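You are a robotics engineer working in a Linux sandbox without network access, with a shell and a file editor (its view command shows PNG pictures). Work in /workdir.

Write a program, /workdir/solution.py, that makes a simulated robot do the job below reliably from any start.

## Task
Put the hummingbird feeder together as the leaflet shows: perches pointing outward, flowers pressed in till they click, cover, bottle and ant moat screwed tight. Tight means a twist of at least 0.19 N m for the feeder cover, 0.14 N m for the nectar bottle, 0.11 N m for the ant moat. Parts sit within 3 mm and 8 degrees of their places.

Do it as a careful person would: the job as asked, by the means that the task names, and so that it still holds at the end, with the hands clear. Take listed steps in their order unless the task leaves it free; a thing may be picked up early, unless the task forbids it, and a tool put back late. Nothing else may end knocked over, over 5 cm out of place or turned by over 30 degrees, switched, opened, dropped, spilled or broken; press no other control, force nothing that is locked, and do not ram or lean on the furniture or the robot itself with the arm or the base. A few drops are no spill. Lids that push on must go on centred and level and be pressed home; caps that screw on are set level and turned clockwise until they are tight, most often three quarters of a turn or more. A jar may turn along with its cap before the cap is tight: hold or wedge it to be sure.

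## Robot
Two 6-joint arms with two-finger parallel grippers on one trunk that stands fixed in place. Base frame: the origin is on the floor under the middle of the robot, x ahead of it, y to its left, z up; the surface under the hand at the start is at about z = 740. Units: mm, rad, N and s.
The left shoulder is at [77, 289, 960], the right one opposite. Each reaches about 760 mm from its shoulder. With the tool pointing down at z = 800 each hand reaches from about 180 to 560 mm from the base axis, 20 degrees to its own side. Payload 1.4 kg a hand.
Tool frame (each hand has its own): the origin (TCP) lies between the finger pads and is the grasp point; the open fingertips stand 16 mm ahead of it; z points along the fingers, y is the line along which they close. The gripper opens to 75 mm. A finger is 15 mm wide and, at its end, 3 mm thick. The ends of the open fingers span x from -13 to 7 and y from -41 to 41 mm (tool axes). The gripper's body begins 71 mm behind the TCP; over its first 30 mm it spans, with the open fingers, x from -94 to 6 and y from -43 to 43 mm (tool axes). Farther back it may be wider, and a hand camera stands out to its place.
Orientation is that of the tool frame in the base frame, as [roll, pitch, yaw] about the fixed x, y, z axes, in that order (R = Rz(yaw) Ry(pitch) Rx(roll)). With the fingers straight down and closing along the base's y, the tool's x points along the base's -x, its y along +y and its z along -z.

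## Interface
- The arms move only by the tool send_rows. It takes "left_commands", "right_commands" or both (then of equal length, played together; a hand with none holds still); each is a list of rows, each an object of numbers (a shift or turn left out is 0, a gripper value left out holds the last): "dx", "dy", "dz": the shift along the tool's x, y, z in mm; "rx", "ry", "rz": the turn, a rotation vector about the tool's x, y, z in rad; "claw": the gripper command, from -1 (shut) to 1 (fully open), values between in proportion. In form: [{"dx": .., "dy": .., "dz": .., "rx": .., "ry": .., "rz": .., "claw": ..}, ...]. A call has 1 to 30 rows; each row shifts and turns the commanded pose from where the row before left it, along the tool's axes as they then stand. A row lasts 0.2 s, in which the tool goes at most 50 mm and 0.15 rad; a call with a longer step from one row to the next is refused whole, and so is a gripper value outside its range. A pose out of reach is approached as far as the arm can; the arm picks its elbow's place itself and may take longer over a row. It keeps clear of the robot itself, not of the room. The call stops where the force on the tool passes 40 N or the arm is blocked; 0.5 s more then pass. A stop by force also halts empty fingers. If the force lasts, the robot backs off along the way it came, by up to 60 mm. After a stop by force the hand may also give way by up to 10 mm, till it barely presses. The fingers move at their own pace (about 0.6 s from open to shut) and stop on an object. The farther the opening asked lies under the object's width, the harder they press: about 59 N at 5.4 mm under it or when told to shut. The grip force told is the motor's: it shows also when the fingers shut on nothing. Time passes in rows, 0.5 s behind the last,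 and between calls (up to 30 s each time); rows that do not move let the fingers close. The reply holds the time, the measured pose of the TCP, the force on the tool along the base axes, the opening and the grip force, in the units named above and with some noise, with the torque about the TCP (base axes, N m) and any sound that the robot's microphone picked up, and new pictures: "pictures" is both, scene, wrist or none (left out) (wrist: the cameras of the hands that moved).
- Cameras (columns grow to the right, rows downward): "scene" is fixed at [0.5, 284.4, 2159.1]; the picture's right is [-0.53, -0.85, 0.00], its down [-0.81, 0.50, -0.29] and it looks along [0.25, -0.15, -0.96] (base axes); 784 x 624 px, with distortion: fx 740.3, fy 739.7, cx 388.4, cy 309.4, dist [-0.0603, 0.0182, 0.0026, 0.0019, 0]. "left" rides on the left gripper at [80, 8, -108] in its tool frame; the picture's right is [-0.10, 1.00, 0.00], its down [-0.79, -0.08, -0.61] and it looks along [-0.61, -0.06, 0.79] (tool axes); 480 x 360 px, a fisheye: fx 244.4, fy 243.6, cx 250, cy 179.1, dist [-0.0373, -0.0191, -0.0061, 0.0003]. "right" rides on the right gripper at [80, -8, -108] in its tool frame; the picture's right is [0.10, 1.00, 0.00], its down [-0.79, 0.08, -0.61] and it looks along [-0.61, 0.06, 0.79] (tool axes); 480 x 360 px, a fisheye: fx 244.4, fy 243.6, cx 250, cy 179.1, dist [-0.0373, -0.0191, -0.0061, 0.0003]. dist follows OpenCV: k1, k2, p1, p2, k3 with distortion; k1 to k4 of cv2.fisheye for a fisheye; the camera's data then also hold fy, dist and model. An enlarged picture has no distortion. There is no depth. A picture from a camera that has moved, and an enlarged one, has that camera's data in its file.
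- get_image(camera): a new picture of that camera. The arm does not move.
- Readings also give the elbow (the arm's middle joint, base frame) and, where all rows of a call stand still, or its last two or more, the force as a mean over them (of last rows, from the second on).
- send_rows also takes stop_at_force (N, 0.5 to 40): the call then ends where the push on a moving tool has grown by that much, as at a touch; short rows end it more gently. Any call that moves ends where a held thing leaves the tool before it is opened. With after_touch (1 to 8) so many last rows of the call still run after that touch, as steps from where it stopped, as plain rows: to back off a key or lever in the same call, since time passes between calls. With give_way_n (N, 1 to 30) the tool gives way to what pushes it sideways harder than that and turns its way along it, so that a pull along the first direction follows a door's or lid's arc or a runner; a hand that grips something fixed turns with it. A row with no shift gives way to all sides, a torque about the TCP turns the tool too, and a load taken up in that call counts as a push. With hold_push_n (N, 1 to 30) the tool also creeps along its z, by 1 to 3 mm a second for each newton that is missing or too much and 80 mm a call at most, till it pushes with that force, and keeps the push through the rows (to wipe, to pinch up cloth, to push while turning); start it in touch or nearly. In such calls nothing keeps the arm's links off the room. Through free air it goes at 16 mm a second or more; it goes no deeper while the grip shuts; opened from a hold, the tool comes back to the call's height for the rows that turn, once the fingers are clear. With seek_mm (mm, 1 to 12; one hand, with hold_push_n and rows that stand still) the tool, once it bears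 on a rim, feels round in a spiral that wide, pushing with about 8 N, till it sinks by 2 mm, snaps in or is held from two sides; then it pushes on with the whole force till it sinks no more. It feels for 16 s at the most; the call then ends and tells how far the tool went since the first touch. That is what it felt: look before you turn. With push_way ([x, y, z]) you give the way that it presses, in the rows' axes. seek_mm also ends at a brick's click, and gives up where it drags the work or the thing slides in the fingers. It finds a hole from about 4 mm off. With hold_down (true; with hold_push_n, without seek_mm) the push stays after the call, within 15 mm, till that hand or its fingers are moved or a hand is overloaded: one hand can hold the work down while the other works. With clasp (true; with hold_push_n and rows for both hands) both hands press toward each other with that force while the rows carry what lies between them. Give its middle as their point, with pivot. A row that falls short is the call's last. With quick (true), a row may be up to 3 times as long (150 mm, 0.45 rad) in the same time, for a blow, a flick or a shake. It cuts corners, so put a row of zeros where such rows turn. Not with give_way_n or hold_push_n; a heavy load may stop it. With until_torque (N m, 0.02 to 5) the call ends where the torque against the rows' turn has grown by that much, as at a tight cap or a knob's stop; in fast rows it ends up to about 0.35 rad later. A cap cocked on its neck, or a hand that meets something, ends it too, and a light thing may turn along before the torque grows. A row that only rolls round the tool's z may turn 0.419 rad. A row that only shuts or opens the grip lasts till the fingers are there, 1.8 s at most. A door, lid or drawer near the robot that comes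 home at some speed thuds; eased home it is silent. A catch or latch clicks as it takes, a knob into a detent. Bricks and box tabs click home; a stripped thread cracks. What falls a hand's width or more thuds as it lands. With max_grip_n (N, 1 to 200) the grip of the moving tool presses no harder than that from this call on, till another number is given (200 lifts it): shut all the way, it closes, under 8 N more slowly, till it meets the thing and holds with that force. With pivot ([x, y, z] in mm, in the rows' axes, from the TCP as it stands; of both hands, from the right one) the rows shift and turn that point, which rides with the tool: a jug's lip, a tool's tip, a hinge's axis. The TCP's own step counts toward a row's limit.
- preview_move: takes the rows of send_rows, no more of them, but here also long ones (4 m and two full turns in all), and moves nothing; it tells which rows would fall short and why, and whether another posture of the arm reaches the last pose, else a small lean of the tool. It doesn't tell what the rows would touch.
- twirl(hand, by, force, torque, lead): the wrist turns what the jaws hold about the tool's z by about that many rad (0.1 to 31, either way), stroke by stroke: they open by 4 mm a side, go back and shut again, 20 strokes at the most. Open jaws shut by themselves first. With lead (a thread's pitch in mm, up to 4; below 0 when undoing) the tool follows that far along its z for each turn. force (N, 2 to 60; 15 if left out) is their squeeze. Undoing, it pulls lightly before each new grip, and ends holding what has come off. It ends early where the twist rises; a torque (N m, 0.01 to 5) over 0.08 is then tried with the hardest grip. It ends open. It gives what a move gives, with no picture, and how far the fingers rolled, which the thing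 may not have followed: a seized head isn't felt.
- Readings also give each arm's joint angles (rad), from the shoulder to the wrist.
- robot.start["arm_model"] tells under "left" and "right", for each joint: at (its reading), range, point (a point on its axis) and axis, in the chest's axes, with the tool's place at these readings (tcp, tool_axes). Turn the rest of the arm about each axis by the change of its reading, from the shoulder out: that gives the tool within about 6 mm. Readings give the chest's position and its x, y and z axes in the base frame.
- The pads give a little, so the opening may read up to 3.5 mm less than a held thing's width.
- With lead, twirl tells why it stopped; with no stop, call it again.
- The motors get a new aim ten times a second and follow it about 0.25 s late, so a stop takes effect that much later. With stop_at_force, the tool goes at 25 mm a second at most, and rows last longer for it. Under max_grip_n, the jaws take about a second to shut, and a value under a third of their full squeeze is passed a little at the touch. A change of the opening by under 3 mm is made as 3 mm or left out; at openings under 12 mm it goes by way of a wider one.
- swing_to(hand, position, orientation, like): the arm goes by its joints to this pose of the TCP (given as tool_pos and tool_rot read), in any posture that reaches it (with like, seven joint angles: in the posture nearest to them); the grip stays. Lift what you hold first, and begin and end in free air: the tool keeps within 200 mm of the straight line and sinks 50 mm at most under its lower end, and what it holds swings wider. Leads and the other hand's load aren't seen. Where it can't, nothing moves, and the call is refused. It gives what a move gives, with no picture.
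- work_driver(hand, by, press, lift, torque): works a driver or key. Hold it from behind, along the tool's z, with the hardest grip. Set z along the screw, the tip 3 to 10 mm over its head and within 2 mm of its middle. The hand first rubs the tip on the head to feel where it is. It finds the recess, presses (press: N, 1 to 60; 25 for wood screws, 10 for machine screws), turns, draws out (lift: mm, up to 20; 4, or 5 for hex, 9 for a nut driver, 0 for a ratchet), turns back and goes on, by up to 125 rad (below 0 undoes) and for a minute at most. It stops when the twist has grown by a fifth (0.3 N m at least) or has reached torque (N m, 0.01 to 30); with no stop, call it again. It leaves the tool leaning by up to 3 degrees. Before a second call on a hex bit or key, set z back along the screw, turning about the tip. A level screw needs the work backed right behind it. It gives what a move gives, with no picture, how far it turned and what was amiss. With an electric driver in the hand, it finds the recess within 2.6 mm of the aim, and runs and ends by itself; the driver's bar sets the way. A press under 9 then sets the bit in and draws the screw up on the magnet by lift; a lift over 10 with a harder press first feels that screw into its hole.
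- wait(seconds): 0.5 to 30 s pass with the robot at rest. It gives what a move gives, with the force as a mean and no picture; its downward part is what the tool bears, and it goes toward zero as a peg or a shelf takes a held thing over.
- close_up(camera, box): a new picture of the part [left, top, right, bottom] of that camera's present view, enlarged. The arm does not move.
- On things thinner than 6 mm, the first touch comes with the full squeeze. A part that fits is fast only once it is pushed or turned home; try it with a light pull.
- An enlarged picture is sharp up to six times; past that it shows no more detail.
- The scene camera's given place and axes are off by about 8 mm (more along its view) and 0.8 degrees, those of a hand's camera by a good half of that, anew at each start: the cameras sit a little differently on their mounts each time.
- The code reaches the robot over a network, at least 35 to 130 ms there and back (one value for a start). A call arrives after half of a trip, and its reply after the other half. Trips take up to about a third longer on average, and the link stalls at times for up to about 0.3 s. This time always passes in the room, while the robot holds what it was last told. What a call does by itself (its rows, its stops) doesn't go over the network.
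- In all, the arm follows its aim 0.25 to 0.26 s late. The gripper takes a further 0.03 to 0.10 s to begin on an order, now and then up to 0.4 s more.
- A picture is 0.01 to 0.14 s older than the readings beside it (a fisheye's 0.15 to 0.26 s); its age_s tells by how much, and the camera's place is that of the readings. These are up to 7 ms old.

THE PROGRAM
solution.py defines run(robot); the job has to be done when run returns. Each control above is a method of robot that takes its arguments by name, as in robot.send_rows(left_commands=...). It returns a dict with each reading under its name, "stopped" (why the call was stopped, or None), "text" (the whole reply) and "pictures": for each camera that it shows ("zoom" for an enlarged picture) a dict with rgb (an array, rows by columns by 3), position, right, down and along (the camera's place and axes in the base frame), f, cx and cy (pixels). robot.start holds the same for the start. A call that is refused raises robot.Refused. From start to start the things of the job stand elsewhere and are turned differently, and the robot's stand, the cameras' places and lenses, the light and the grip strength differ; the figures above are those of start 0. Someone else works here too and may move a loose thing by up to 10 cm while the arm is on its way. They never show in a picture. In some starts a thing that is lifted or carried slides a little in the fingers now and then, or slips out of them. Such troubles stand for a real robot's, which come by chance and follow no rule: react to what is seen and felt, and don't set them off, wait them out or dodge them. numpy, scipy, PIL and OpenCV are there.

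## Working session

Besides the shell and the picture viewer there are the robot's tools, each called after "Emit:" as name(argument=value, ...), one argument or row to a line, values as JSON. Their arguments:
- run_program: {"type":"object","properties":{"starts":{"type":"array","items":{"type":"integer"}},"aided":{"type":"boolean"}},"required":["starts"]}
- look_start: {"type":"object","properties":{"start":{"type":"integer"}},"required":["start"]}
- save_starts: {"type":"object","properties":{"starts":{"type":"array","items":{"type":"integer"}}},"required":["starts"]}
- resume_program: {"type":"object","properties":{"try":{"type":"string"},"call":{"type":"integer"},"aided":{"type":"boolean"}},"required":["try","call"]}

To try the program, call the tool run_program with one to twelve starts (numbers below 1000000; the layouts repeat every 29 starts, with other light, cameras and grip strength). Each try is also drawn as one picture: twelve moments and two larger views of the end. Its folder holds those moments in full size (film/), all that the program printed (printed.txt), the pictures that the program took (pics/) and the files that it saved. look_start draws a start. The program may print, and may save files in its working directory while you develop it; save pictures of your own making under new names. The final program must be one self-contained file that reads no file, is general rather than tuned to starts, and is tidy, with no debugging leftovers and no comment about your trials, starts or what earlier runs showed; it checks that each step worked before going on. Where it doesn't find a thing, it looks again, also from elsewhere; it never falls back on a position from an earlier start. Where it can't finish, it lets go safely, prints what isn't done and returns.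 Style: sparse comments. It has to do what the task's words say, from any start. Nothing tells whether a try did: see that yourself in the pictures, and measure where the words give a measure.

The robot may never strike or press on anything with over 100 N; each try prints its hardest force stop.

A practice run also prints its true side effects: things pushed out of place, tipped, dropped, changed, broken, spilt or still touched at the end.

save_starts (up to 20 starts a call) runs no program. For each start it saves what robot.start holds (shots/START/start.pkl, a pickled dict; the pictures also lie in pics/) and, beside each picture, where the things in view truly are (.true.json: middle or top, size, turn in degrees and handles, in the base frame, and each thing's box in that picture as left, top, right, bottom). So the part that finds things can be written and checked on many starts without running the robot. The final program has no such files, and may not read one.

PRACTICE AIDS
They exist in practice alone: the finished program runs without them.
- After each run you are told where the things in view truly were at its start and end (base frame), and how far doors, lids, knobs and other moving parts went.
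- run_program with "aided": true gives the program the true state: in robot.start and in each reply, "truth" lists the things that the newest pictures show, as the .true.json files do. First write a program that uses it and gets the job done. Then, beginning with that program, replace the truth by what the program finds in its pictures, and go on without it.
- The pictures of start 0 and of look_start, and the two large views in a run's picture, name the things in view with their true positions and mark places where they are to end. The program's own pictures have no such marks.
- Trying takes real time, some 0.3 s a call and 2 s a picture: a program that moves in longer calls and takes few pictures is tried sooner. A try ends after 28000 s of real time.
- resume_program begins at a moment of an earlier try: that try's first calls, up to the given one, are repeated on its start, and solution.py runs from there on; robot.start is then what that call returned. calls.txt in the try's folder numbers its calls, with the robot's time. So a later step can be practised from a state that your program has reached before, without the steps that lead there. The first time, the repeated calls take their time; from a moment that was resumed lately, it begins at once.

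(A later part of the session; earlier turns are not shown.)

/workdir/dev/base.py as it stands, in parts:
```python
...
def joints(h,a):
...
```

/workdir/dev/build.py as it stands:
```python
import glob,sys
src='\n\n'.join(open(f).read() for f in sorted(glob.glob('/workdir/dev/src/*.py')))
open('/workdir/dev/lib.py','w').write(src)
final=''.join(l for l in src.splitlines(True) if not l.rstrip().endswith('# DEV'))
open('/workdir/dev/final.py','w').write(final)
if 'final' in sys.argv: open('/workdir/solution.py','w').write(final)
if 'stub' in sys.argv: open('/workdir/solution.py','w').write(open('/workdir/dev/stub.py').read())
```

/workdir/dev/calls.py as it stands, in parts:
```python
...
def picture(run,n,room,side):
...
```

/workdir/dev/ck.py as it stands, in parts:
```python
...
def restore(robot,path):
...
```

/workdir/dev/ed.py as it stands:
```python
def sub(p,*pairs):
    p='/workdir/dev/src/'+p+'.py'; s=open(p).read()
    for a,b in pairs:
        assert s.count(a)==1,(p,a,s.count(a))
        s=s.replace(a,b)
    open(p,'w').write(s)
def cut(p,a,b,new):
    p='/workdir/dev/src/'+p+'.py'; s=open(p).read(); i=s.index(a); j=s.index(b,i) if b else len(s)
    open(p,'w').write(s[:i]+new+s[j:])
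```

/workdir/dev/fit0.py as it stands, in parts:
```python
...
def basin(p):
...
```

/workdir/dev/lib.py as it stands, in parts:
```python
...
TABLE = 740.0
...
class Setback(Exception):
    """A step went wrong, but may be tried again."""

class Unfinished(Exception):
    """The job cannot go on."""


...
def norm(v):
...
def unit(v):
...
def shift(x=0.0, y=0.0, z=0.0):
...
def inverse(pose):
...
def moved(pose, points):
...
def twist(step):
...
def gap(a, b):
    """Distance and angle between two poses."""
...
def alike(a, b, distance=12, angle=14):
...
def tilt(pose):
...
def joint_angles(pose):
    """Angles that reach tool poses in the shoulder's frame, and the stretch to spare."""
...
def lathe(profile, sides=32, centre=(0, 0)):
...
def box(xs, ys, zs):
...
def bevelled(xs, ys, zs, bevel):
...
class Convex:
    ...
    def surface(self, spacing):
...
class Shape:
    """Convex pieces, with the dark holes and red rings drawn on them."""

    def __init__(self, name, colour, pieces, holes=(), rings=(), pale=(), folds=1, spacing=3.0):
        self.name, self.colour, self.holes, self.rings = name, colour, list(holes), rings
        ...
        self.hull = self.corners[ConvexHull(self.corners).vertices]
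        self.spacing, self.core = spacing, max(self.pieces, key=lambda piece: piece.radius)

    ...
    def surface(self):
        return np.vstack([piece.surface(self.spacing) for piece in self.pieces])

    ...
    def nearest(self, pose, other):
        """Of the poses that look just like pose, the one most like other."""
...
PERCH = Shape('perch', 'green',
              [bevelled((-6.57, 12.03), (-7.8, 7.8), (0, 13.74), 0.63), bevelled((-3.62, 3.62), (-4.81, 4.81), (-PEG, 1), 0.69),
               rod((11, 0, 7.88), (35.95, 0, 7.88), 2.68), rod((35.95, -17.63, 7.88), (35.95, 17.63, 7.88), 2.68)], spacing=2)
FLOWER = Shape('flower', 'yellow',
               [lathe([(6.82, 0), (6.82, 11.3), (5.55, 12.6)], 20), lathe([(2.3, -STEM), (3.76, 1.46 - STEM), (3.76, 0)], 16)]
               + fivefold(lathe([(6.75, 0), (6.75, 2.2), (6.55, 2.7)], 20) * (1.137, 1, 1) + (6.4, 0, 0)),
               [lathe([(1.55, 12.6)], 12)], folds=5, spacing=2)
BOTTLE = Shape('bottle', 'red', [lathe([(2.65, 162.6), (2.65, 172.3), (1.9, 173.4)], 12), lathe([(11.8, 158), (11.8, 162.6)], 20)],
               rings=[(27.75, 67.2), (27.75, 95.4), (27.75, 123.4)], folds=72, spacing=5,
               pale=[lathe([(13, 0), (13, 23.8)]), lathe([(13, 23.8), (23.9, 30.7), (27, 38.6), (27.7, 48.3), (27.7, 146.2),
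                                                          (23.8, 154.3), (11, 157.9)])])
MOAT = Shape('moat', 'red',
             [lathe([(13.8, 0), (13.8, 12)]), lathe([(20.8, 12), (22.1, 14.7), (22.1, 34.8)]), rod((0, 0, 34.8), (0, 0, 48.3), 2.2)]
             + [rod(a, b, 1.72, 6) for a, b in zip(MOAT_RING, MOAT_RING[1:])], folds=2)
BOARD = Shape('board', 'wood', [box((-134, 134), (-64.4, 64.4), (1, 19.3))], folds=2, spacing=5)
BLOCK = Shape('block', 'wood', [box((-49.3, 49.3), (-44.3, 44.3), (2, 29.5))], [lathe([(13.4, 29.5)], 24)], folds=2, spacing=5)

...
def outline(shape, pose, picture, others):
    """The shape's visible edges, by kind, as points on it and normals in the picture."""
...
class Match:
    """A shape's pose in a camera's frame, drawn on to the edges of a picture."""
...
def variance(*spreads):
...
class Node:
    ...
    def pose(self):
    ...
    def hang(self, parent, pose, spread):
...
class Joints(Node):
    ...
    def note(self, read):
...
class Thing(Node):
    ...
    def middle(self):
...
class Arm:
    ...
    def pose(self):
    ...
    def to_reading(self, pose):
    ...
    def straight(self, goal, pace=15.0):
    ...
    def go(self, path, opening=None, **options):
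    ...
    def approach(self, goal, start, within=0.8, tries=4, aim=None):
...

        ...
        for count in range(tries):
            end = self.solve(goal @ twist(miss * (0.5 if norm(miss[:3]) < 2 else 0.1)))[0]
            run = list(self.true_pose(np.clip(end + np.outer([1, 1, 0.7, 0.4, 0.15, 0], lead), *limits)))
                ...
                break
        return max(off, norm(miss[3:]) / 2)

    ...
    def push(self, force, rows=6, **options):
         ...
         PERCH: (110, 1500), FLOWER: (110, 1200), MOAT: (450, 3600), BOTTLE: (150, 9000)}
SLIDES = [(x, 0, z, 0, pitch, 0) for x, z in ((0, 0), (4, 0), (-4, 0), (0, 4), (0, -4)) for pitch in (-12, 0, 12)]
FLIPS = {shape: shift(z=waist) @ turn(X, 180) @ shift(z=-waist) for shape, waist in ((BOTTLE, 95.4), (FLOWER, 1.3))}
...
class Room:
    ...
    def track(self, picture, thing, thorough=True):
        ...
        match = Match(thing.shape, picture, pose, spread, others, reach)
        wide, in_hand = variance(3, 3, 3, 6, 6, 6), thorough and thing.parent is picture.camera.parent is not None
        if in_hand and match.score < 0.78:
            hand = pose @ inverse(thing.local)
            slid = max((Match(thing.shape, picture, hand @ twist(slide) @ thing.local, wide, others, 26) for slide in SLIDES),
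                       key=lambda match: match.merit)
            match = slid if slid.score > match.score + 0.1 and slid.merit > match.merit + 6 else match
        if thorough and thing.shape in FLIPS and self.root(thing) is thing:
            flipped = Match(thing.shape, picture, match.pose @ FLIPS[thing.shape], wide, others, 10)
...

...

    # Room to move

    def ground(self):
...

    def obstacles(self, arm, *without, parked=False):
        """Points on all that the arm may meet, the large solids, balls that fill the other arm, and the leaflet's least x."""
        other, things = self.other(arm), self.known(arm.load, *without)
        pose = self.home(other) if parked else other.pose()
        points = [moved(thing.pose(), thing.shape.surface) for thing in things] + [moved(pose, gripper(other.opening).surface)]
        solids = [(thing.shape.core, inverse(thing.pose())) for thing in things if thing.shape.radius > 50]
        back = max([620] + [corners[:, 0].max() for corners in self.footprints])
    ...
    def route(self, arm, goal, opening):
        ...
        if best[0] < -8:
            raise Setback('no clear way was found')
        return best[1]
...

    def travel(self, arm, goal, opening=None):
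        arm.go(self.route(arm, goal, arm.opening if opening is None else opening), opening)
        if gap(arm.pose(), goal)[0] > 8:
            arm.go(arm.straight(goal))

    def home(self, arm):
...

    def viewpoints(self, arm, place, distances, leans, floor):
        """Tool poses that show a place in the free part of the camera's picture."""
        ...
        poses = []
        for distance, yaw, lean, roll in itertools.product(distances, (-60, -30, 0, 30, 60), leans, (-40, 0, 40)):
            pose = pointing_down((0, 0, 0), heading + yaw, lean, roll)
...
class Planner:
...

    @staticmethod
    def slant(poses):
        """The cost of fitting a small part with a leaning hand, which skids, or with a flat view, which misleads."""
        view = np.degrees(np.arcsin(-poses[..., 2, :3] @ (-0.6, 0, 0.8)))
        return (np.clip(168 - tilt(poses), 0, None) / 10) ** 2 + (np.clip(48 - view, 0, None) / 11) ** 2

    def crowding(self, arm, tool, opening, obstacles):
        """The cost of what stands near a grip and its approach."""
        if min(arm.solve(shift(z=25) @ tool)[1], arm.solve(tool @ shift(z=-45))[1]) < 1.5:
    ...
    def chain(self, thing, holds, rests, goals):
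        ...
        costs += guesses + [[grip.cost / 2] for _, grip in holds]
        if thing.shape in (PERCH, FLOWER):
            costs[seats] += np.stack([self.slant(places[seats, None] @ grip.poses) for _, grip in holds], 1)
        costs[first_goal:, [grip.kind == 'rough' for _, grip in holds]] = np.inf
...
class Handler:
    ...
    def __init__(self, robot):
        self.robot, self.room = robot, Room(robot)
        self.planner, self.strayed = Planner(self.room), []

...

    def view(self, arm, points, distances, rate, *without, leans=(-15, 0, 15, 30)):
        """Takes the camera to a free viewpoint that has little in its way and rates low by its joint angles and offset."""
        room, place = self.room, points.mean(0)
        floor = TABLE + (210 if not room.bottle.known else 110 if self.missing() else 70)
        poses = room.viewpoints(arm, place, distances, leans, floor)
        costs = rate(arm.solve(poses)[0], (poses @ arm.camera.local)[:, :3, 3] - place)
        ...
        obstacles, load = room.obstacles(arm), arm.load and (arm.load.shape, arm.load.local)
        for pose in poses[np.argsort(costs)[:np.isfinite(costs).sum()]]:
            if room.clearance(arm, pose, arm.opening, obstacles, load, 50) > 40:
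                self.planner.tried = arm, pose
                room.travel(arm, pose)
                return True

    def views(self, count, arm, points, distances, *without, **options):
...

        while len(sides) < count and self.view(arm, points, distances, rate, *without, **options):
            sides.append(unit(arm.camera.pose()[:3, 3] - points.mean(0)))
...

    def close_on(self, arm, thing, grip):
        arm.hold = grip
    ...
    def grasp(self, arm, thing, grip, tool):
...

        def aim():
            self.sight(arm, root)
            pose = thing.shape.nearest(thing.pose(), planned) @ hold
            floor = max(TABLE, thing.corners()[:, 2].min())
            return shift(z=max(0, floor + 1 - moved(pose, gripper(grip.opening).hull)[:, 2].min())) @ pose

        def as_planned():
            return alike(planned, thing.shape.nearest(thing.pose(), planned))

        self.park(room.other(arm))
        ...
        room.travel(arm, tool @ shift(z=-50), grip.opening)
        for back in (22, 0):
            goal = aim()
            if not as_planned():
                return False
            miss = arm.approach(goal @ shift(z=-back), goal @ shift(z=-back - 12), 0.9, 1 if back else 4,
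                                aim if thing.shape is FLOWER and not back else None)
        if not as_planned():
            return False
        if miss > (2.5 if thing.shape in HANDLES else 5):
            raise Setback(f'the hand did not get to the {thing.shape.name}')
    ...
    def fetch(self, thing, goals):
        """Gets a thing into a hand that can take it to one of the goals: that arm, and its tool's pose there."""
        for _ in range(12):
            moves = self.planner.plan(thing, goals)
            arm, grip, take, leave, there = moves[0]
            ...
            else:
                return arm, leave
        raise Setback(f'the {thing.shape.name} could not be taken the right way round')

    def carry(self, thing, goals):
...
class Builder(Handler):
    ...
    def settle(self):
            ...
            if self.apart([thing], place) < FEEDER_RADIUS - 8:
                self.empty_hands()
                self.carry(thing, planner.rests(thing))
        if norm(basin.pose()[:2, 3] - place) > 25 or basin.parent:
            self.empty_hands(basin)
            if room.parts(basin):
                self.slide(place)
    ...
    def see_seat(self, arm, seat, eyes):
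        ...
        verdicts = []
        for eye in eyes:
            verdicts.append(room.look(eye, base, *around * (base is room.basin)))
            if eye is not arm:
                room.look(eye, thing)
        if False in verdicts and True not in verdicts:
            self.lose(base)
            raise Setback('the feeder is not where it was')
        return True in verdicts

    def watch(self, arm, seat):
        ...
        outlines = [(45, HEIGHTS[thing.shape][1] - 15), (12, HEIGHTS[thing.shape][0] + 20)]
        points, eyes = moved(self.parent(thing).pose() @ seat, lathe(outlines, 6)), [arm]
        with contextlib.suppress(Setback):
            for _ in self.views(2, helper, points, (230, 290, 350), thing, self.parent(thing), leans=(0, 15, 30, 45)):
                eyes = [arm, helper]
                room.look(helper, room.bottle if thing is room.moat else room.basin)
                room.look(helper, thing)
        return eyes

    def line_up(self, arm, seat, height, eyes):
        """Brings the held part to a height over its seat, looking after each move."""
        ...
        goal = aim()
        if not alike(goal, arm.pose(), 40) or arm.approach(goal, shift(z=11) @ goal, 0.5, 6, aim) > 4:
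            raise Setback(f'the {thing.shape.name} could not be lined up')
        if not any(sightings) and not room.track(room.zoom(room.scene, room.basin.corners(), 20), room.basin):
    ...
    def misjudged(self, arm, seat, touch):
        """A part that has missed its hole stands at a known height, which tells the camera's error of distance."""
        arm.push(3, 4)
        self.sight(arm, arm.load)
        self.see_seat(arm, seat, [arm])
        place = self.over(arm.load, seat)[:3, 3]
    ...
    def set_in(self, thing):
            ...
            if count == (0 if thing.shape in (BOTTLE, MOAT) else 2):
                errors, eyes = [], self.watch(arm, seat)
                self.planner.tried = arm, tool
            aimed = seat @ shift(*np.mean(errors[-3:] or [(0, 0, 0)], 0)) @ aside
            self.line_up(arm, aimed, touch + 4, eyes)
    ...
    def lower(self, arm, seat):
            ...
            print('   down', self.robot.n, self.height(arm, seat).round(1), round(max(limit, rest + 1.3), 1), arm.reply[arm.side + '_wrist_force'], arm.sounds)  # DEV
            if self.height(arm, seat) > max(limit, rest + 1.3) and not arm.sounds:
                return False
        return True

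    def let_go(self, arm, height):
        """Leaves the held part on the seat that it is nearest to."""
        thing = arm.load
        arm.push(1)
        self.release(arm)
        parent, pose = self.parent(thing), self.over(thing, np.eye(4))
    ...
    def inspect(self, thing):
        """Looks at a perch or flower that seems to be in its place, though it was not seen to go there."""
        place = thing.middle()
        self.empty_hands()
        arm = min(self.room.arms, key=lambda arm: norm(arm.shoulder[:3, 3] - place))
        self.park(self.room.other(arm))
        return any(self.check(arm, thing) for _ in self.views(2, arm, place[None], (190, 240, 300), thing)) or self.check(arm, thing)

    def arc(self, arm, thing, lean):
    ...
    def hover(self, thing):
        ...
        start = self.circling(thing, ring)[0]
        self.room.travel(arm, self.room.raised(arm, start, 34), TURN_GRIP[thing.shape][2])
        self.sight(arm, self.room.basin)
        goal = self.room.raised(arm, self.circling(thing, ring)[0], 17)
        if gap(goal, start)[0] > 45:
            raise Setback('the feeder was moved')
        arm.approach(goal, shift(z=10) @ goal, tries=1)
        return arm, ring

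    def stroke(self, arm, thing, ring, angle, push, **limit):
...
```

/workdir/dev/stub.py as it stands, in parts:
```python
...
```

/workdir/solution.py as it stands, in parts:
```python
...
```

```bash
cd /workdir/dev; export OMP_NUM_THREADS=1; cat > /tmp/e1.py <<'E'
from ed import *
# shapes
sub('b_shapes',
 ("BOARD = Shape('board', 'wood', [box((-134, 134), (-64.4, 64.4), (1, 19.3))], folds=2, spacing=5)",
  "BOARD = Shape('board', 'wood', [bevelled((-135, 135), (-65, 65), (0, 20), 1.5)], folds=2, spacing=5, berth=1.0)"),
 ("BLOCK = Shape('block', 'wood', [box((-49.3, 49.3), (-44.3, 44.3), (2, 29.5))], [lathe([(13.4, 29.5)], 24)], folds=2, spacing=5)",
  "BLOCK = Shape('block', 'wood', [bevelled((-50, 50), (-45, 45), (0, 30), 1.5)], [lathe([(13.4, 30)], 24)],\n              folds=2, spacing=5, berth=1.0)"),
 ("folds=1, spacing=3.0):","folds=1, spacing=3.0, berth=0.0):"),
 ("        self.spacing, self.core = spacing, max(self.pieces, key=lambda piece: piece.radius)",
  "        self.spacing, self.berth, self.core = spacing, berth, max(self.pieces, key=lambda piece: piece.radius)"),
 ("        return np.vstack([piece.surface(self.spacing) for piece in self.pieces])",
  "        points = np.vstack([piece.surface(self.spacing) for piece in self.pieces])\n        return points + np.sign(points) * (self.berth, self.berth, 0)"))
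# arm
sub('e_arm',
 ("(0.5 if norm(miss[:3]) < 2 else 0.1)","(0.1 if count < 3 and norm(miss[:3]) > 2 else 0.5)"),
 ("        return max(off, norm(miss[3:]) / 2)","        return max(norm(miss[:3]), norm(miss[3:]) / 2)"))
# room
sub('f_room',
 ("SLIDES = [(x, 0, z, 0, pitch, 0) for x, z in ((0, 0), (4, 0), (-4, 0), (0, 4), (0, -4)) for pitch in (-12, 0, 12)]",
  "SLIDES = np.array([(x, 0, z, 0, pitch, 0) for x, z in ((0, 0), (4, 0), (-4, 0), (0, 4), (0, -4)) for pitch in (-12, 0, 12)])"),
 ("""        wide, in_hand = variance(3, 3, 3, 6, 6, 6), thorough and thing.parent is picture.camera.parent is not None
        if in_hand and match.score < 0.78:
            hand = pose @ inverse(thing.local)
            slid = max((Match(thing.shape, picture, hand @ twist(slide) @ thing.local, wide, others, 26) for slide in SLIDES),
                       key=lambda match: match.merit)
            match = slid if slid.score > match.score + 0.1 and slid.merit > match.merit + 6 else match
""","""        wide, in_hand = variance(3, 3, 3, 6, 6, 6), thorough and self.holder(thing)
        for good, slides in ((0.78, SLIDES), (0.5, SLIDES * (3, 1, 3, 1, 0.5, 1)), (0.5, SLIDES * (2, 1, 2, 1, 2.2, 1))):
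            if in_hand and match.score < good:
                hand = pose @ inverse(thing.local)
                slid = max((Match(thing.shape, picture, hand @ twist(slide) @ thing.local, wide, others, 26) for slide in slides),
                           key=lambda match: match.merit)
                match = slid if slid.score > match.score + 0.1 and slid.merit > match.merit + 6 else match
"""),
 ("""        other, things = self.other(arm), self.known(arm.load, *without)
""","""        other, things = self.other(arm), self.known(arm.load, *without)
        if not self.basin.known and self.parts(self.basin):
            things += [self.basin, *self.parts(self.basin)]
"""),
 ("itertools.product(distances, (-60, -30, 0, 30, 60), leans, (-40, 0, 40))","itertools.product(distances, yaws, leans, rolls)"),
 ("    def viewpoints(self, arm, place, distances, leans, floor):","    def viewpoints(self, arm, place, distances, floor, leans=(-15, 0, 15, 30), yaws=(-60, -30, 0, 30, 60), rolls=(-40, 0, 40)):"))
sub('h_job',
 ("rate, *without, leans=(-15, 0, 15, 30)):","rate, *without, **options):"),
 ("room.viewpoints(arm, place, distances, leans, floor)","room.viewpoints(arm, place, distances, floor, **options)"))
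E
python - < /tmp/e1.py; python build.py; cat > t28.py <<'E'
from exp import *
import lib,sys,time
def tele(self,arm,goal,opening=None):
    path=self.route(arm,goal,arm.opening if opening is None else opening)
    arm.reading=arm.to_reading(goal); arm.joints.note(joint_angles(inverse(arm.shoulder)@arm.reading)[0])
    if opening: arm.opening=opening
def look(self,arm,thing,*a):
    cam=arm.camera; pose=inverse(cam.pose())@thing.pose()
    k=outline(thing.shape,pose,cam.lens,self.around(cam,thing))[0]; k0=outline(thing.shape,pose,cam.lens,[])[0]
    d=cam.pose()[:3,3]-thing.pose()[:3,3]
    print('  |',thing.shape.name,len(k),'/',len(k0),end=' ')
    if self.holder(thing): print('d %.0f az %.0f el %.0f'%(norm(d),np.degrees(np.arctan2(d[1],d[0])),np.degrees(np.arcsin(unit(d)[2]))),end='')
    return True
lib.Room.travel=tele; lib.Room.look=look
def cks(run):
    import glob
    return sorted(int(p.split('_')[-1][:-4]) for p in glob.glob(folder(run)+'/ck_*.pkl'))
for run in sys.argv[1:]:
  for k,name in ((11,'bottle'),(12,'moat')):
    if len(cks(run))<=k: continue
    job=ck.restore(None,folder(run)+f'/ck_{cks(run)[k]}.pkl'); room=job.room
    job.__dict__.setdefault('troubled',set())
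    thing=next(t for t in room.things if t.shape.name==name and not t.fitted)
    moves=job.planner.plan(thing,job.seats(thing)); arm,grip,take,tool,_=moves[-1]
    sp=min([s for s,_ in job.seats(thing)],key=lambda s:gap(s,tool)[0])
    job.park(*room.arms); touch,rest,_=HEIGHTS[thing.shape]
    tele(room,arm,shift(z=touch-rest+18)@tool,grip.width); thing.hang(arm.hand,shift(z=touch-rest+18)@sp,np.eye(6)); arm.load=thing; arm.hold=grip
    seat=inverse(job.parent(thing).pose())@sp@shift(z=-rest)
    print(run[-7:],name,len(moves),arm.side[0],sp[:2,3].round(),'phi',round(np.degrees(np.arcsin(tool[2,0]))),end=' '); t=time.time(); print('  ',len(job.watch(arm,seat)),round(time.time()-t,1),'s')
E
python t28.py 046_start{7,8,9,10,11,12,13,15,16}
```

```text
_start7 bottle 1 r [360. -63.] phi -40   | basin 43 / 212   | bottle 129 / 228 d 337 az 145 el 40  | basin 59 / 176   | bottle 170 / 226 d 342 az 68 el 22   2 0.3 s
_start7 moat 1 r [368. -77.] phi 50    1 0.1 s
_start8 bottle 1 r [328. -72.] phi -60   | basin 43 / 214   | bottle 136 / 228 d 337 az 136 el 42  | basin 72 / 216   | bottle 141 / 248 d 282 az 63 el 22   2 0.4 s
_start8 moat 1 r [342. -78.] phi -50   | bottle 186 / 195   | moat 16 / 111 d 342 az 109 el 25  | bottle 186 / 195   | moat 22 / 112 d 341 az 80 el 27   2 0.2 s
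_start9 bottle 1 r [364. -79.] phi -10   | basin 63 / 181   | bottle 137 / 229 d 341 az 111 el 25  | basin 57 / 185   | bottle 151 / 230 d 341 az 82 el 27   2 0.5 s
_start9 moat 1 r [375. -92.] phi -50   | bottle 186 / 195   | moat 18 / 115 d 342 az 111 el 25  | bottle 188 / 197   | moat 17 / 102 d 341 az 83 el 27   2 0.2 s
start10 bottle 1 r [333. -66.] phi 50   | basin 58 / 206   | bottle 177 / 233 d 338 az 124 el 38  | basin 71 / 215   | bottle 132 / 249 d 282 az 65 el 22   2 0.4 s
start10 moat 1 r [345. -73.] phi -50   | bottle 182 / 191   | moat 76 / 114 d 278 az 112 el 40  | bottle 194 / 204   | moat 36 / 117 d 282 az 170 el 24   2 0.2 s
start11 bottle 1 r [348. -20.] phi 40   | basin 44 / 216   | bottle 161 / 226 d 337 az 142 el 42  | basin 71 / 209   | bottle 123 / 248 d 282 az 70 el 22   2 0.4 s
start11 moat 1 r [328. -32.] phi 60   | bottle 176 / 190   | moat 80 / 82 d 277 az 109 el 41  | bottle 196 / 205   | moat 111 / 121 d 282 az 172 el 25   2 0.2 s
start12 bottle 2 r [355. -48.] phi -50   | basin 56 / 189   | bottle 113 / 229 d 341 az 113 el 25  | basin 60 / 187   | bottle 119 / 226 d 342 az 68 el 22   2 0.4 s
start12 moat 2 r [369. -56.] phi -50   | bottle 186 / 195   | moat 17 / 118 d 342 az 113 el 25  | bottle 185 / 194   | moat 20 / 106 d 341 az 85 el 27   2 0.2 s
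start13 bottle 2 r [355. -49.] phi -50   | basin 43 / 211   | bottle 88 / 229 d 337 az 115 el 40  | basin 64 / 226   | bottle 101 / 245 d 282 az 68 el 22   2 0.4 s
start13 moat 1 l [375. -60.] phi 50   | bottle 185 / 193   | moat 76 / 96 d 341 az -96 el 27   2 0.2 s
start15 bottle 1 r [ 416. -115.] phi 50   | basin 49 / 213   | bottle 168 / 230 d 337 az 81 el 42  | basin 47 / 212   | bottle 143 / 228 d 337 az 176 el 40   2 0.3 s
start15 moat 1 l [ 428. -131.] phi -50   | bottle 196 / 205   | moat 28 / 123 d 282 az -138 el 24  | bottle 197 / 206   | moat 53 / 95 d 281 az -109 el 27   2 0.2 s
start16 bottle 2 r [ 445. -124.] phi 50    1 0.1 s
start16 moat 2 l [ 456. -141.] phi -50   | bottle 195 / 204   | moat 30 / 99 d 282 az -141 el 25  | bottle 197 / 206   | moat 76 / 119 d 281 az -112 el 26   2 0.2 s
```

```bash
cd /workdir/dev; export OMP_NUM_THREADS=1; cat > t29.py <<'E'
import sys
exec(open('t28.py').read().split('for run in sys.argv')[0])
for run,k,name in (('046_start7',12,'moat'),('046_start16',11,'bottle')):
    job=ck.restore(None,folder(run)+f'/ck_{cks(run)[k]}.pkl'); room=job.room
    thing=next(t for t in room.things if t.shape.name==name and not t.fitted)
    moves=job.planner.plan(thing,job.seats(thing)); arm,grip,take,tool,_=moves[-1]
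    sp=min([s for s,_ in job.seats(thing)],key=lambda s:gap(s,tool)[0])
    job.park(*room.arms); touch,rest,_=HEIGHTS[thing.shape]
    tele(room,arm,shift(z=touch-rest+18)@tool,grip.width); thing.hang(arm.hand,shift(z=touch-rest+18)@sp,np.eye(6)); arm.load=thing; arm.hold=grip
    seat=inverse(job.parent(thing).pose())@sp@shift(z=-rest)
    helper=room.other(arm); print(arm.pose().round(2), arm.body()[[0,4,9,14,19]].round())
    pts=moved(job.parent(thing).pose()@seat, lathe([(45, rest - 15), (12, touch + 20)], 6)); place=pts.mean(0)
    for opt in (dict(leans=(0,15,30,45)),dict(leans=(0,15,30,45,60,75),yaws=range(-90,91,30),rolls=(-80,-40,0,40,80))):
        P=room.viewpoints(helper,place,(230,290,350,410),TABLE+70,**opt); ob=room.obstacles(helper)
        c=np.array([room.clearance(helper,p,helper.opening,ob,None,50) for p in P]); h=room.hidden(helper,P,pts,thing,job.parent(thing))
        print(len(P),np.histogram(c,[-999,0,10,20,30,40,51])[0],h[c>25].round(1)[:40])
E
python t29.py
```

```text
[[  0.54  -0.54   0.65 364.39]
 [ -0.34  -0.84  -0.42 -74.6 ]
 [  0.77   0.    -0.64 992.96]
 [  0.     0.     0.     1.  ]] [[  79. -267. 1005.]
 [  88. -250. 1055.]
 [ 138. -156. 1217.]
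 [ 220.  -15. 1157.]
 [ 235.    9. 1066.]]
49 [39  2  3  0  2  3] [0.6 0.2 0.7 0.2 0.2]
149 [102   6   7   8   8  18] [0.1 0.  0.  0.  0.8 0.  0.2 0.  0.  0.  0.  0.6 0.2 0.8 0.1 0.  0.  0.2 0.  0.  0.  0.8 0.7 0.2 0.2 0.8 0.1 0.  0.2 0.  0. ]
[[   0.46   -0.7     0.55  444.42]
 [  -0.45   -0.72   -0.53 -122.96]
 [   0.77   -0.     -0.64  905.87]
 [   0.      0.      0.      1.  ]] [[ 104. -259. 1004.]
 [ 124. -238. 1048.]
 [ 216. -135. 1181.]
 [ 314.  -33. 1081.]
 [ 332.  -15.  981.]]
80 [71  4  1  0  3  1] [0.3 0.3 0.3 0.3]
216 [161  23  10   1   8  13] [0.1 0.3 0.1 0.2 0.2 0.1 0.3 0.2 0.2 0.2 0.1 0.1 0.3 0.3 0.3 0.3 0.2 0.2 0.1 0.1 0.3]
```

```bash
cd /workdir/dev; export OMP_NUM_THREADS=1; cat > /tmp/e2.py <<'E'
from ed import *
sub('f_room',
 ("""    def travel(self, arm, goal, opening=None):
        arm.go(self.route(arm, goal, arm.opening if opening is None else opening), opening)
        if gap(arm.pose(), goal)[0] > 8:
            arm.go(arm.straight(goal))
""","""    def travel(self, arm, goal, opening=None):
        arm.go(self.route(arm, goal, arm.opening if opening is None else opening), opening)
        if gap(arm.pose(), goal)[0] > 8:
            arm.go(arm.straight(goal))
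"""),
 ("raise Setback('no clear way was found')","raise NoWay('no clear way was found')"),
 ("""    # Room to move
""","""    def look_around(self, arm, thing):
        \"\"\"Refines the poses of the things that lie close to one.\"\"\"
        place = thing.middle()
        for other in self.known(thing, *self.parts(thing)):
            near = norm(moved(other.pose(), other.shape.surface) - place).min() < thing.shape.radius + 22
            if near and other.parent is None:
                self.track(self.zoom(arm.camera, place[None], thing.shape.radius + 60), other)
                print('   around', other.shape.name, np.round(self.last, 2))  # DEV

    # Room to move
"""))
sub('a_geometry',("""class Unfinished(""","""class NoWay(Setback):
    \"\"\"No path for an arm was found; it has not moved.\"\"\"


class Unfinished("""))
sub('g_plan',
 ("""    @staticmethod
    def slant(poses):
        \"\"\"The cost of fitting a small part with a leaning hand, which skids, or with a flat view, which misleads.\"\"\"
        view = np.degrees(np.arcsin(-poses[..., 2, :3] @ (-0.6, 0, 0.8)))
        return (""","""    @staticmethod
    def slant(shape, poses):
        \"\"\"The cost of fitting a part. A large one hides its seat from above; with a small one
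        a leaning hand skids and a flat view misleads.\"\"\"
        view = np.degrees(np.arcsin(-poses[..., 2, :3] @ (-0.6, 0, 0.8)))
        if shape in (BOTTLE, MOAT):
            return np.clip((view - 58) / 5, 0, 4)
        return ("""),
 ("""        if thing.shape in (PERCH, FLOWER):
            costs[seats] += np.stack([self.slant(places""","""        if thing.shape not in FLAT:
            costs[seats] += np.stack([self.slant(thing.shape, places"""))
sub('h_job',
 ("self.planner, self.strayed = Planner(self.room), []","self.planner, self.strayed, self.troubled = Planner(self.room), [], set()"),
 ("""        for pose in poses[np.argsort(costs)[:np.isfinite(costs).sum()]]:
            if room.clearance(arm, pose, arm.opening, obstacles, load, 50) > 40:
                self.planner.tried = arm, pose
                room.travel(arm, pose)
                return True
""","""        free = (pose for pose in poses[np.argsort(costs)[:np.isfinite(costs).sum()]]
                if room.clearance(arm, pose, arm.opening, obstacles, load, 50) > 40)
        for pose in itertools.islice(free, 8):
            with contextlib.suppress(NoWay):
                self.planner.tried = arm, pose
                room.travel(arm, pose)
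                return True
"""),
 ("""        floor = TABLE + (210 if not room.bottle.known else 110 if self.missing() else 70)
""","""        floor = TABLE + (70 if not self.missing() else 110 if room.bottle in room.known() else 260 if room.bottle.known else 210)
"""),
 ("""    def close_on(self""","""    def nearest_arm(self, place):
        \"\"\"The arm nearest to a place, with the other out of its way.\"\"\"
        arm = min(self.room.arms, key=lambda arm: norm(arm.shoulder[:3, 3] - place))
        self.park(self.room.other(arm))
        return arm

    def examine(self, thing):
        arm = self.nearest_arm(thing.middle())
        for _ in self.views(2, arm, thing.middle()[None], (190, 240, 300), thing):
            self.sight(arm, thing)
            self.room.look_around(arm, thing)

    def close_on(self"""),
 ("""        def as_planned():
            return alike(planned, thing.shape.nearest(thing.pose(), planned))
""","""        def as_planned():
            return alike(planned, thing.shape.nearest(thing.pose(), planned))
"""),
 ("""        for back in (22, 0):
            goal = aim()
            if not as_planned():
                return False
""","""        for back in (22, 0):
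            goal = aim()
            if back and root is thing:
                room.look_around(arm, thing)
                goal = renewed()
            if not as_planned() or room.clearance(arm, goal, grip.opening, room.obstacles(arm, thing)) < -0.3:
                print('   replan', self.robot.n, as_planned(), room.clearance(arm, goal, grip.opening, room.obstacles(arm, thing)))  # DEV
                return False
"""),
 ("""        def aim():
            self.sight(arm, root)
            pose = thing""","""        def aim():
            self.sight(arm, root)
            return renewed()

        def renewed():
            pose = thing"""),
 ("miss > (2.5 if thing.shape in HANDLES else 5)","miss > (3 if thing.shape in HANDLES else 5)"),
 ("""        for _ in range(12):
            moves = self.planner.plan""","""        if thing in self.troubled and not self.room.holder(thing):
            self.examine(thing)
        self.troubled.add(thing)
        for _ in range(12):
            moves = self.planner.plan"""),
 ("""            else:
                return arm, leave
""","""            else:
                self.troubled.discard(thing)
                return arm, leave
"""))
sub('i_feeder',
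 ("""        for eye in eyes:
            verdicts.append(room.look(eye, base, *around * (base is room.basin)))
            if eye is not arm:
                room.look(eye, thing)
        if False in verdicts and True not in verdicts:
            self.lose(base)
""","""        for eye in eyes:
            verdicts.append(room.look(eye, base, *around * (base is room.basin)))
            if eye is not arm:
                room.look(eye, thing)
        if base is room.bottle and True not in verdicts:
            verdicts = [room.look(eye, room.basin) for eye in eyes]
        if False in verdicts and True not in verdicts:
            self.lose(room.basin)
"""),
 ("""        points, eyes = moved(self.parent(thing).pose() @ seat, lathe(outlines, 6)), [arm]
        with contextlib.suppress(Setback):
            for _ in self.views(2, helper, points, (230, 290, 350), thing, self.parent(thing), leans=(0, 15, 30, 45)):
                eyes = [arm, helper]
                room.look(helper, room.bottle if thing is room.moat else room.basin)
                room.look(helper, thing)
        return eyes
""","""        points, eyes = moved(self.parent(thing).pose() @ seat, lathe(outlines, 6)), [arm]
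        seen = [self.sight(arm, thing)]
        for _ in self.views(2, helper, points, (230, 290, 350, 410), thing, self.parent(thing),
                            leans=range(0, 76, 15), yaws=range(-90, 91, 30), rolls=(-80, -40, 0, 40, 80)):
            eyes = [arm, helper]
            room.look(helper, room.bottle if thing is room.moat else room.basin)
            seen.append(room.look(helper, thing))
        return eyes, any(seen)
"""),
 ("""        if not alike(goal, arm.pose(), 40) or arm.approach(goal, shift(z=11) @ goal, 0.5, 6, aim) > 4:
""","""        outward = (goal[:3, 3] - room.basin.pose()[:3, 3]) * (1, 1, 0) * 0.08 * (thing.shape is PERCH)
        if not alike(goal, arm.pose(), 40) or arm.approach(goal, shift(*outward) @ shift(z=11) @ goal, 0.5, 9, aim) > 4.5:
"""),
 ("""        arm.push(3, 4)
        self.sight(arm, arm.load)
        self.see_seat""","""        self.sight(arm, arm.load)
        self.see_seat"""),
 ("""                errors, eyes = [], self.watch(arm, seat)
                self.planner.tried = arm, tool
""","""                errors, (eyes, seen) = [], self.watch(arm, seat)
                self.planner.tried = arm, tool
                if not seen and thing.failures < 4:
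                    self.park(self.room.other(arm))
                    self.empty_hands()
                    raise Setback(f'the {thing.shape.name} does not show in the hand')
"""),
 ("""            if self.height(arm, seat) > max(limit, rest + 1.3) and not arm.sounds:
                return False
        return True
""","""            if self.height(arm, seat) > max(limit, rest + 1.3) and not arm.sounds:
                arm.push(3, 4)
                print('   nudged', self.robot.n, self.height(arm, seat).round(1), arm.sounds)  # DEV
                if self.height(arm, seat) > max(limit, rest + 1.3) and not arm.sounds:
                    return False
            if arm.sounds:
                break
        return True
"""),
 ("""        place = thing.middle()
        self.empty_hands()
        arm = min(self.room.arms, key=lambda arm: norm(arm.shoulder[:3, 3] - place))
        self.park(self.room.other(arm))
        return any(self.check(arm, thing) for _ in self.views(2, arm, place[None], (190, 240, 300), thing)) or self.check(arm, thing)
""","""        self.empty_hands()
        arm = self.nearest_arm(thing.middle())
        views = self.views(2, arm, thing.middle()[None], (190, 240, 300), thing)
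        return any(self.check(arm, thing) for _ in views) or self.check(arm, thing)
"""),
 ("""        self.room.travel(arm, self.room.raised(arm, start, 34), TURN_GRIP""","""        self.room.travel(arm, self.room.raised(arm, start, 64 if thing.shape is BOTTLE else 34), TURN_GRIP"""),
 ("""        goal = self.room.raised(arm, self.circling(thing, ring)[0], 17)
        if gap(goal, start)[0] > 45:
            raise Setback('the feeder was moved')
""","""        goal = self.room.raised(arm, self.circling(thing, ring)[0], 17)
        if gap(goal, start)[0] > 45:
            raise Setback('the feeder was moved')
        if thing.shape is BOTTLE:
            self.room.travel(arm, self.room.raised(arm, self.circling(thing, ring)[0], 34))
"""))
E
python - < /tmp/e2.py; python build.py; python t28.py 046_start{7,8,9,10,11,12,13,15,16} 2>&1 | sed 's/  */ /g'
```

```text
_start7 bottle 1 r [360. -63.] phi -40 | bottle 185 / 249 d 181 az -76 el 45 | basin 35 / 221 | bottle 127 / 229 d 335 az 160 el 48 | basin 78 / 209 | bottle 147 / 234 d 287 az 98 el 6 2 0.5 s
_start7 moat 1 r [368. -77.] phi 70 | moat 102 / 121 d 155 az 142 el 60 | bottle 196 / 207 | moat 61 / 101 d 350 az 85 el -2 | bottle 183 / 196 | moat 95 / 117 d 342 az 97 el 22 2 0.5 s
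_start8 bottle 1 r [328. -72.] phi -60 | bottle 173 / 220 d 160 az -98 el 28 | basin 29 / 223 | bottle 149 / 225 d 335 az 126 el 48 | basin 78 / 190 | bottle 152 / 235 d 287 az 64 el 6 2 0.5 s
_start8 moat 1 r [342. -78.] phi -50 | moat 143 / 160 d 148 az 163 el 12 | bottle 180 / 187 | moat 12 / 100 d 339 az 121 el 34 | bottle 165 / 165 | moat 42 / 124 d 231 az 78 el -6 2 0.3 s
_start9 bottle 1 r [364. -79.] phi -10 | bottle 244 / 258 d 233 az -133 el 64 | basin 30 / 229 | bottle 138 / 225 d 334 az 94 el 51 | basin 54 / 242 | bottle 199 / 257 d 279 az 153 el 34 2 0.7 s
_start9 moat 1 r [375. -92.] phi -50 | moat 125 / 144 d 141 az 158 el 13 | bottle 198 / 208 | moat 29 / 120 d 283 az 120 el 20 | bottle 130 / 130 | moat 41 / 125 d 232 az 67 el -9 2 0.3 s
start10 bottle 1 r [333. -66.] phi 70 | bottle 248 / 262 d 235 az -89 el 72 | basin 33 / 265 | bottle 205 / 258 d 275 az 127 el 48 | basin 79 / 190 | bottle 171 / 235 d 287 az 65 el 6 2 0.5 s
start10 moat 1 r [345. -73.] phi -50 | moat 127 / 147 d 134 az -85 el 16 | bottle 161 / 177 | moat 64 / 77 d 275 az 93 el 51 | bottle 214 / 224 | moat 52 / 128 d 223 az 178 el 18 2 0.3 s
start11 bottle 1 r [348. -20.] phi 70 | bottle 255 / 265 d 221 az -64 el 72 | basin 32 / 264 | bottle 197 / 259 d 275 az 133 el 48 | basin 74 / 191 | bottle 150 / 235 d 287 az 70 el 6 2 0.5 s
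start11 moat 1 r [328. -32.] phi 70 | moat 73 / 95 d 158 az 158 el 63 | bottle 198 / 198 | moat 69 / 95 d 287 az 97 el 7 | bottle 197 / 206 | moat 110 / 122 d 281 az 83 el 26 2 0.3 s
start12 bottle 2 r [355. -48.] phi -50 | bottle 178 / 239 d 178 az 166 el 37 | basin 58 / 236 | bottle 159 / 257 d 279 az 94 el 34 | basin 60 / 187 | bottle 119 / 226 d 342 az 68 el 22 2 0.7 s
start12 moat 2 r [369. -56.] phi -50 | moat 124 / 144 d 149 az 166 el 15 | bottle 181 / 188 | moat 14 / 88 d 339 az 125 el 34 | bottle 208 / 220 | moat 33 / 119 d 286 az 81 el 9 2 0.4 s
start13 bottle 2 r [355. -49.] phi -50 | bottle 181 / 236 d 173 az 172 el 38 | basin 27 / 194 | bottle 69 / 210 d 395 az 131 el 48 | basin 77 / 199 | bottle 112 / 231 d 287 az 68 el 6 2 0.6 s
start13 moat 1 l [375. -60.] phi 70 | moat 111 / 131 d 150 az -155 el 60 | bottle 194 / 199 | moat 78 / 122 d 347 az -111 el 7 | bottle 185 / 193 | moat 78 / 96 d 341 az -96 el 27 2 0.3 s
start15 bottle 1 r [ 416. -115.] phi 70 | bottle 251 / 264 d 220 az -87 el 71 | basin 49 / 213 | bottle 168 / 230 d 337 az 81 el 42 | basin 47 / 212 | bottle 139 / 228 d 337 az 176 el 40 2 0.4 s
start15 moat 1 l [ 428. -131.] phi -50 | moat 151 / 168 d 141 az 143 el 15 | bottle 199 / 209 | moat 24 / 118 d 283 az -146 el 19 | bottle 195 / 196 | moat 66 / 107 d 226 az -107 el 9 2 0.3 s
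start16 bottle 2 r [ 445. -124.] phi -50 | bottle 184 / 236 d 167 az 159 el 37 | basin 64 / 207 | bottle 108 / 238 d 226 az 84 el 8 | basin 59 / 165 | bottle 52 / 216 d 402 az 160 el 23 2 4.5 s
start16 moat 2 l [ 456. -141.] phi -50 | moat 150 / 169 d 139 az 135 el 15 | bottle 198 / 208 | moat 28 / 98 d 283 az -149 el 20 | bottle 194 / 195 | moat 88 / 131 d 226 az -109 el 9 2 0.3 s
```

```bash
cd /workdir/dev; export OMP_NUM_THREADS=1; cat > /tmp/e3.py <<'E'
from ed import *
cut('g_plan',"    @staticmethod\n    def slant","    def crowding",'''    @staticmethod
    def slant(shape, poses):
        """The cost of fitting: seen from above, a large part hides its seat; a leaning hand skids with a small one."""
        if shape in (BOTTLE, MOAT):
            return np.clip(12 * poses[..., 2, 0] - 1, 0, 4)
        view = np.degrees(np.arcsin(-poses[..., 2, :3] @ (-0.6, 0, 0.8)))
        return (np.clip(168 - tilt(poses), 0, None) / 10) ** 2 + (np.clip(48 - view, 0, None) / 11) ** 2

''')
E
python - < /tmp/e3.py; python build.py; python t28.py 046_start{7,10,11,13,15} 2>&1 | sed 's/  */ /g' | cut -c1-60; cat t26.py | head -30
```

```text
_start7 bottle 1 r [360. -63.] phi -40 | bottle 185 / 249 d 
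_start7 moat 1 r [368. -77.] phi 50 | moat 55 / 90 d 158 az 
start10 bottle 1 r [333. -66.] phi 50 | bottle 170 / 194 d 2
start10 moat 1 r [345. -73.] phi -50 | moat 127 / 147 d 134 
start11 bottle 1 r [348. -20.] phi -50 | bottle 213 / 234 d 
start11 moat 1 r [328. -32.] phi 60 | moat 66 / 95 d 163 az 
start13 bottle 2 r [355. -49.] phi -50 | bottle 181 / 236 d 
start13 moat 1 r [375. -60.] phi -60 | moat 148 / 165 d 144 
start15 bottle 1 r [ 416. -115.] phi 50 | bottle 190 / 217 d
start15 moat 1 l [ 428. -131.] phi -50 | moat 151 / 168 d 14
from exp import *
for r,n in ((10,401),(12,455),(7,388),(16,444),(17,589)):
    job=ck.restore(None,folder(f'046_start{r}')+f'/ck_{n}.pkl'); room=job.room
    T=load(folder(f'046_start{r}')+'/rec.pkl')[0][2]['truth']
    b=[t for t in T if 'board' in t['name']][0]
    print(r,b['centre'],b.get('size'),b['yaw'],'est',room.board.pose()[:2,3].round(1),yaw(room.board.pose()))
    for t in room.known():
        if t.shape is FLOWER and not t.fitted:
            f=min([q for q in T if 'flower' in q['name']],key=lambda q:norm(np.array(q['centre'])-t.middle()))
            tb=frame(turn(Z,b['yaw'])[:3,:3],b['centre']); l=moved(inverse(tb),f['centre']); e=moved(inverse(room.board.pose()),t.middle())
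            if abs(l[0])<160 and abs(l[1])<90: print('    flower in board: true',abs(l[:2]).round(1),'est',abs(e[:2]).round(1),f['tilt'])
```

```bash
cd /workdir/dev; python build.py stub; mkdir -p /tmp/v047; cp -r src lib.py /tmp/v047/
```

```text
(no output)
```

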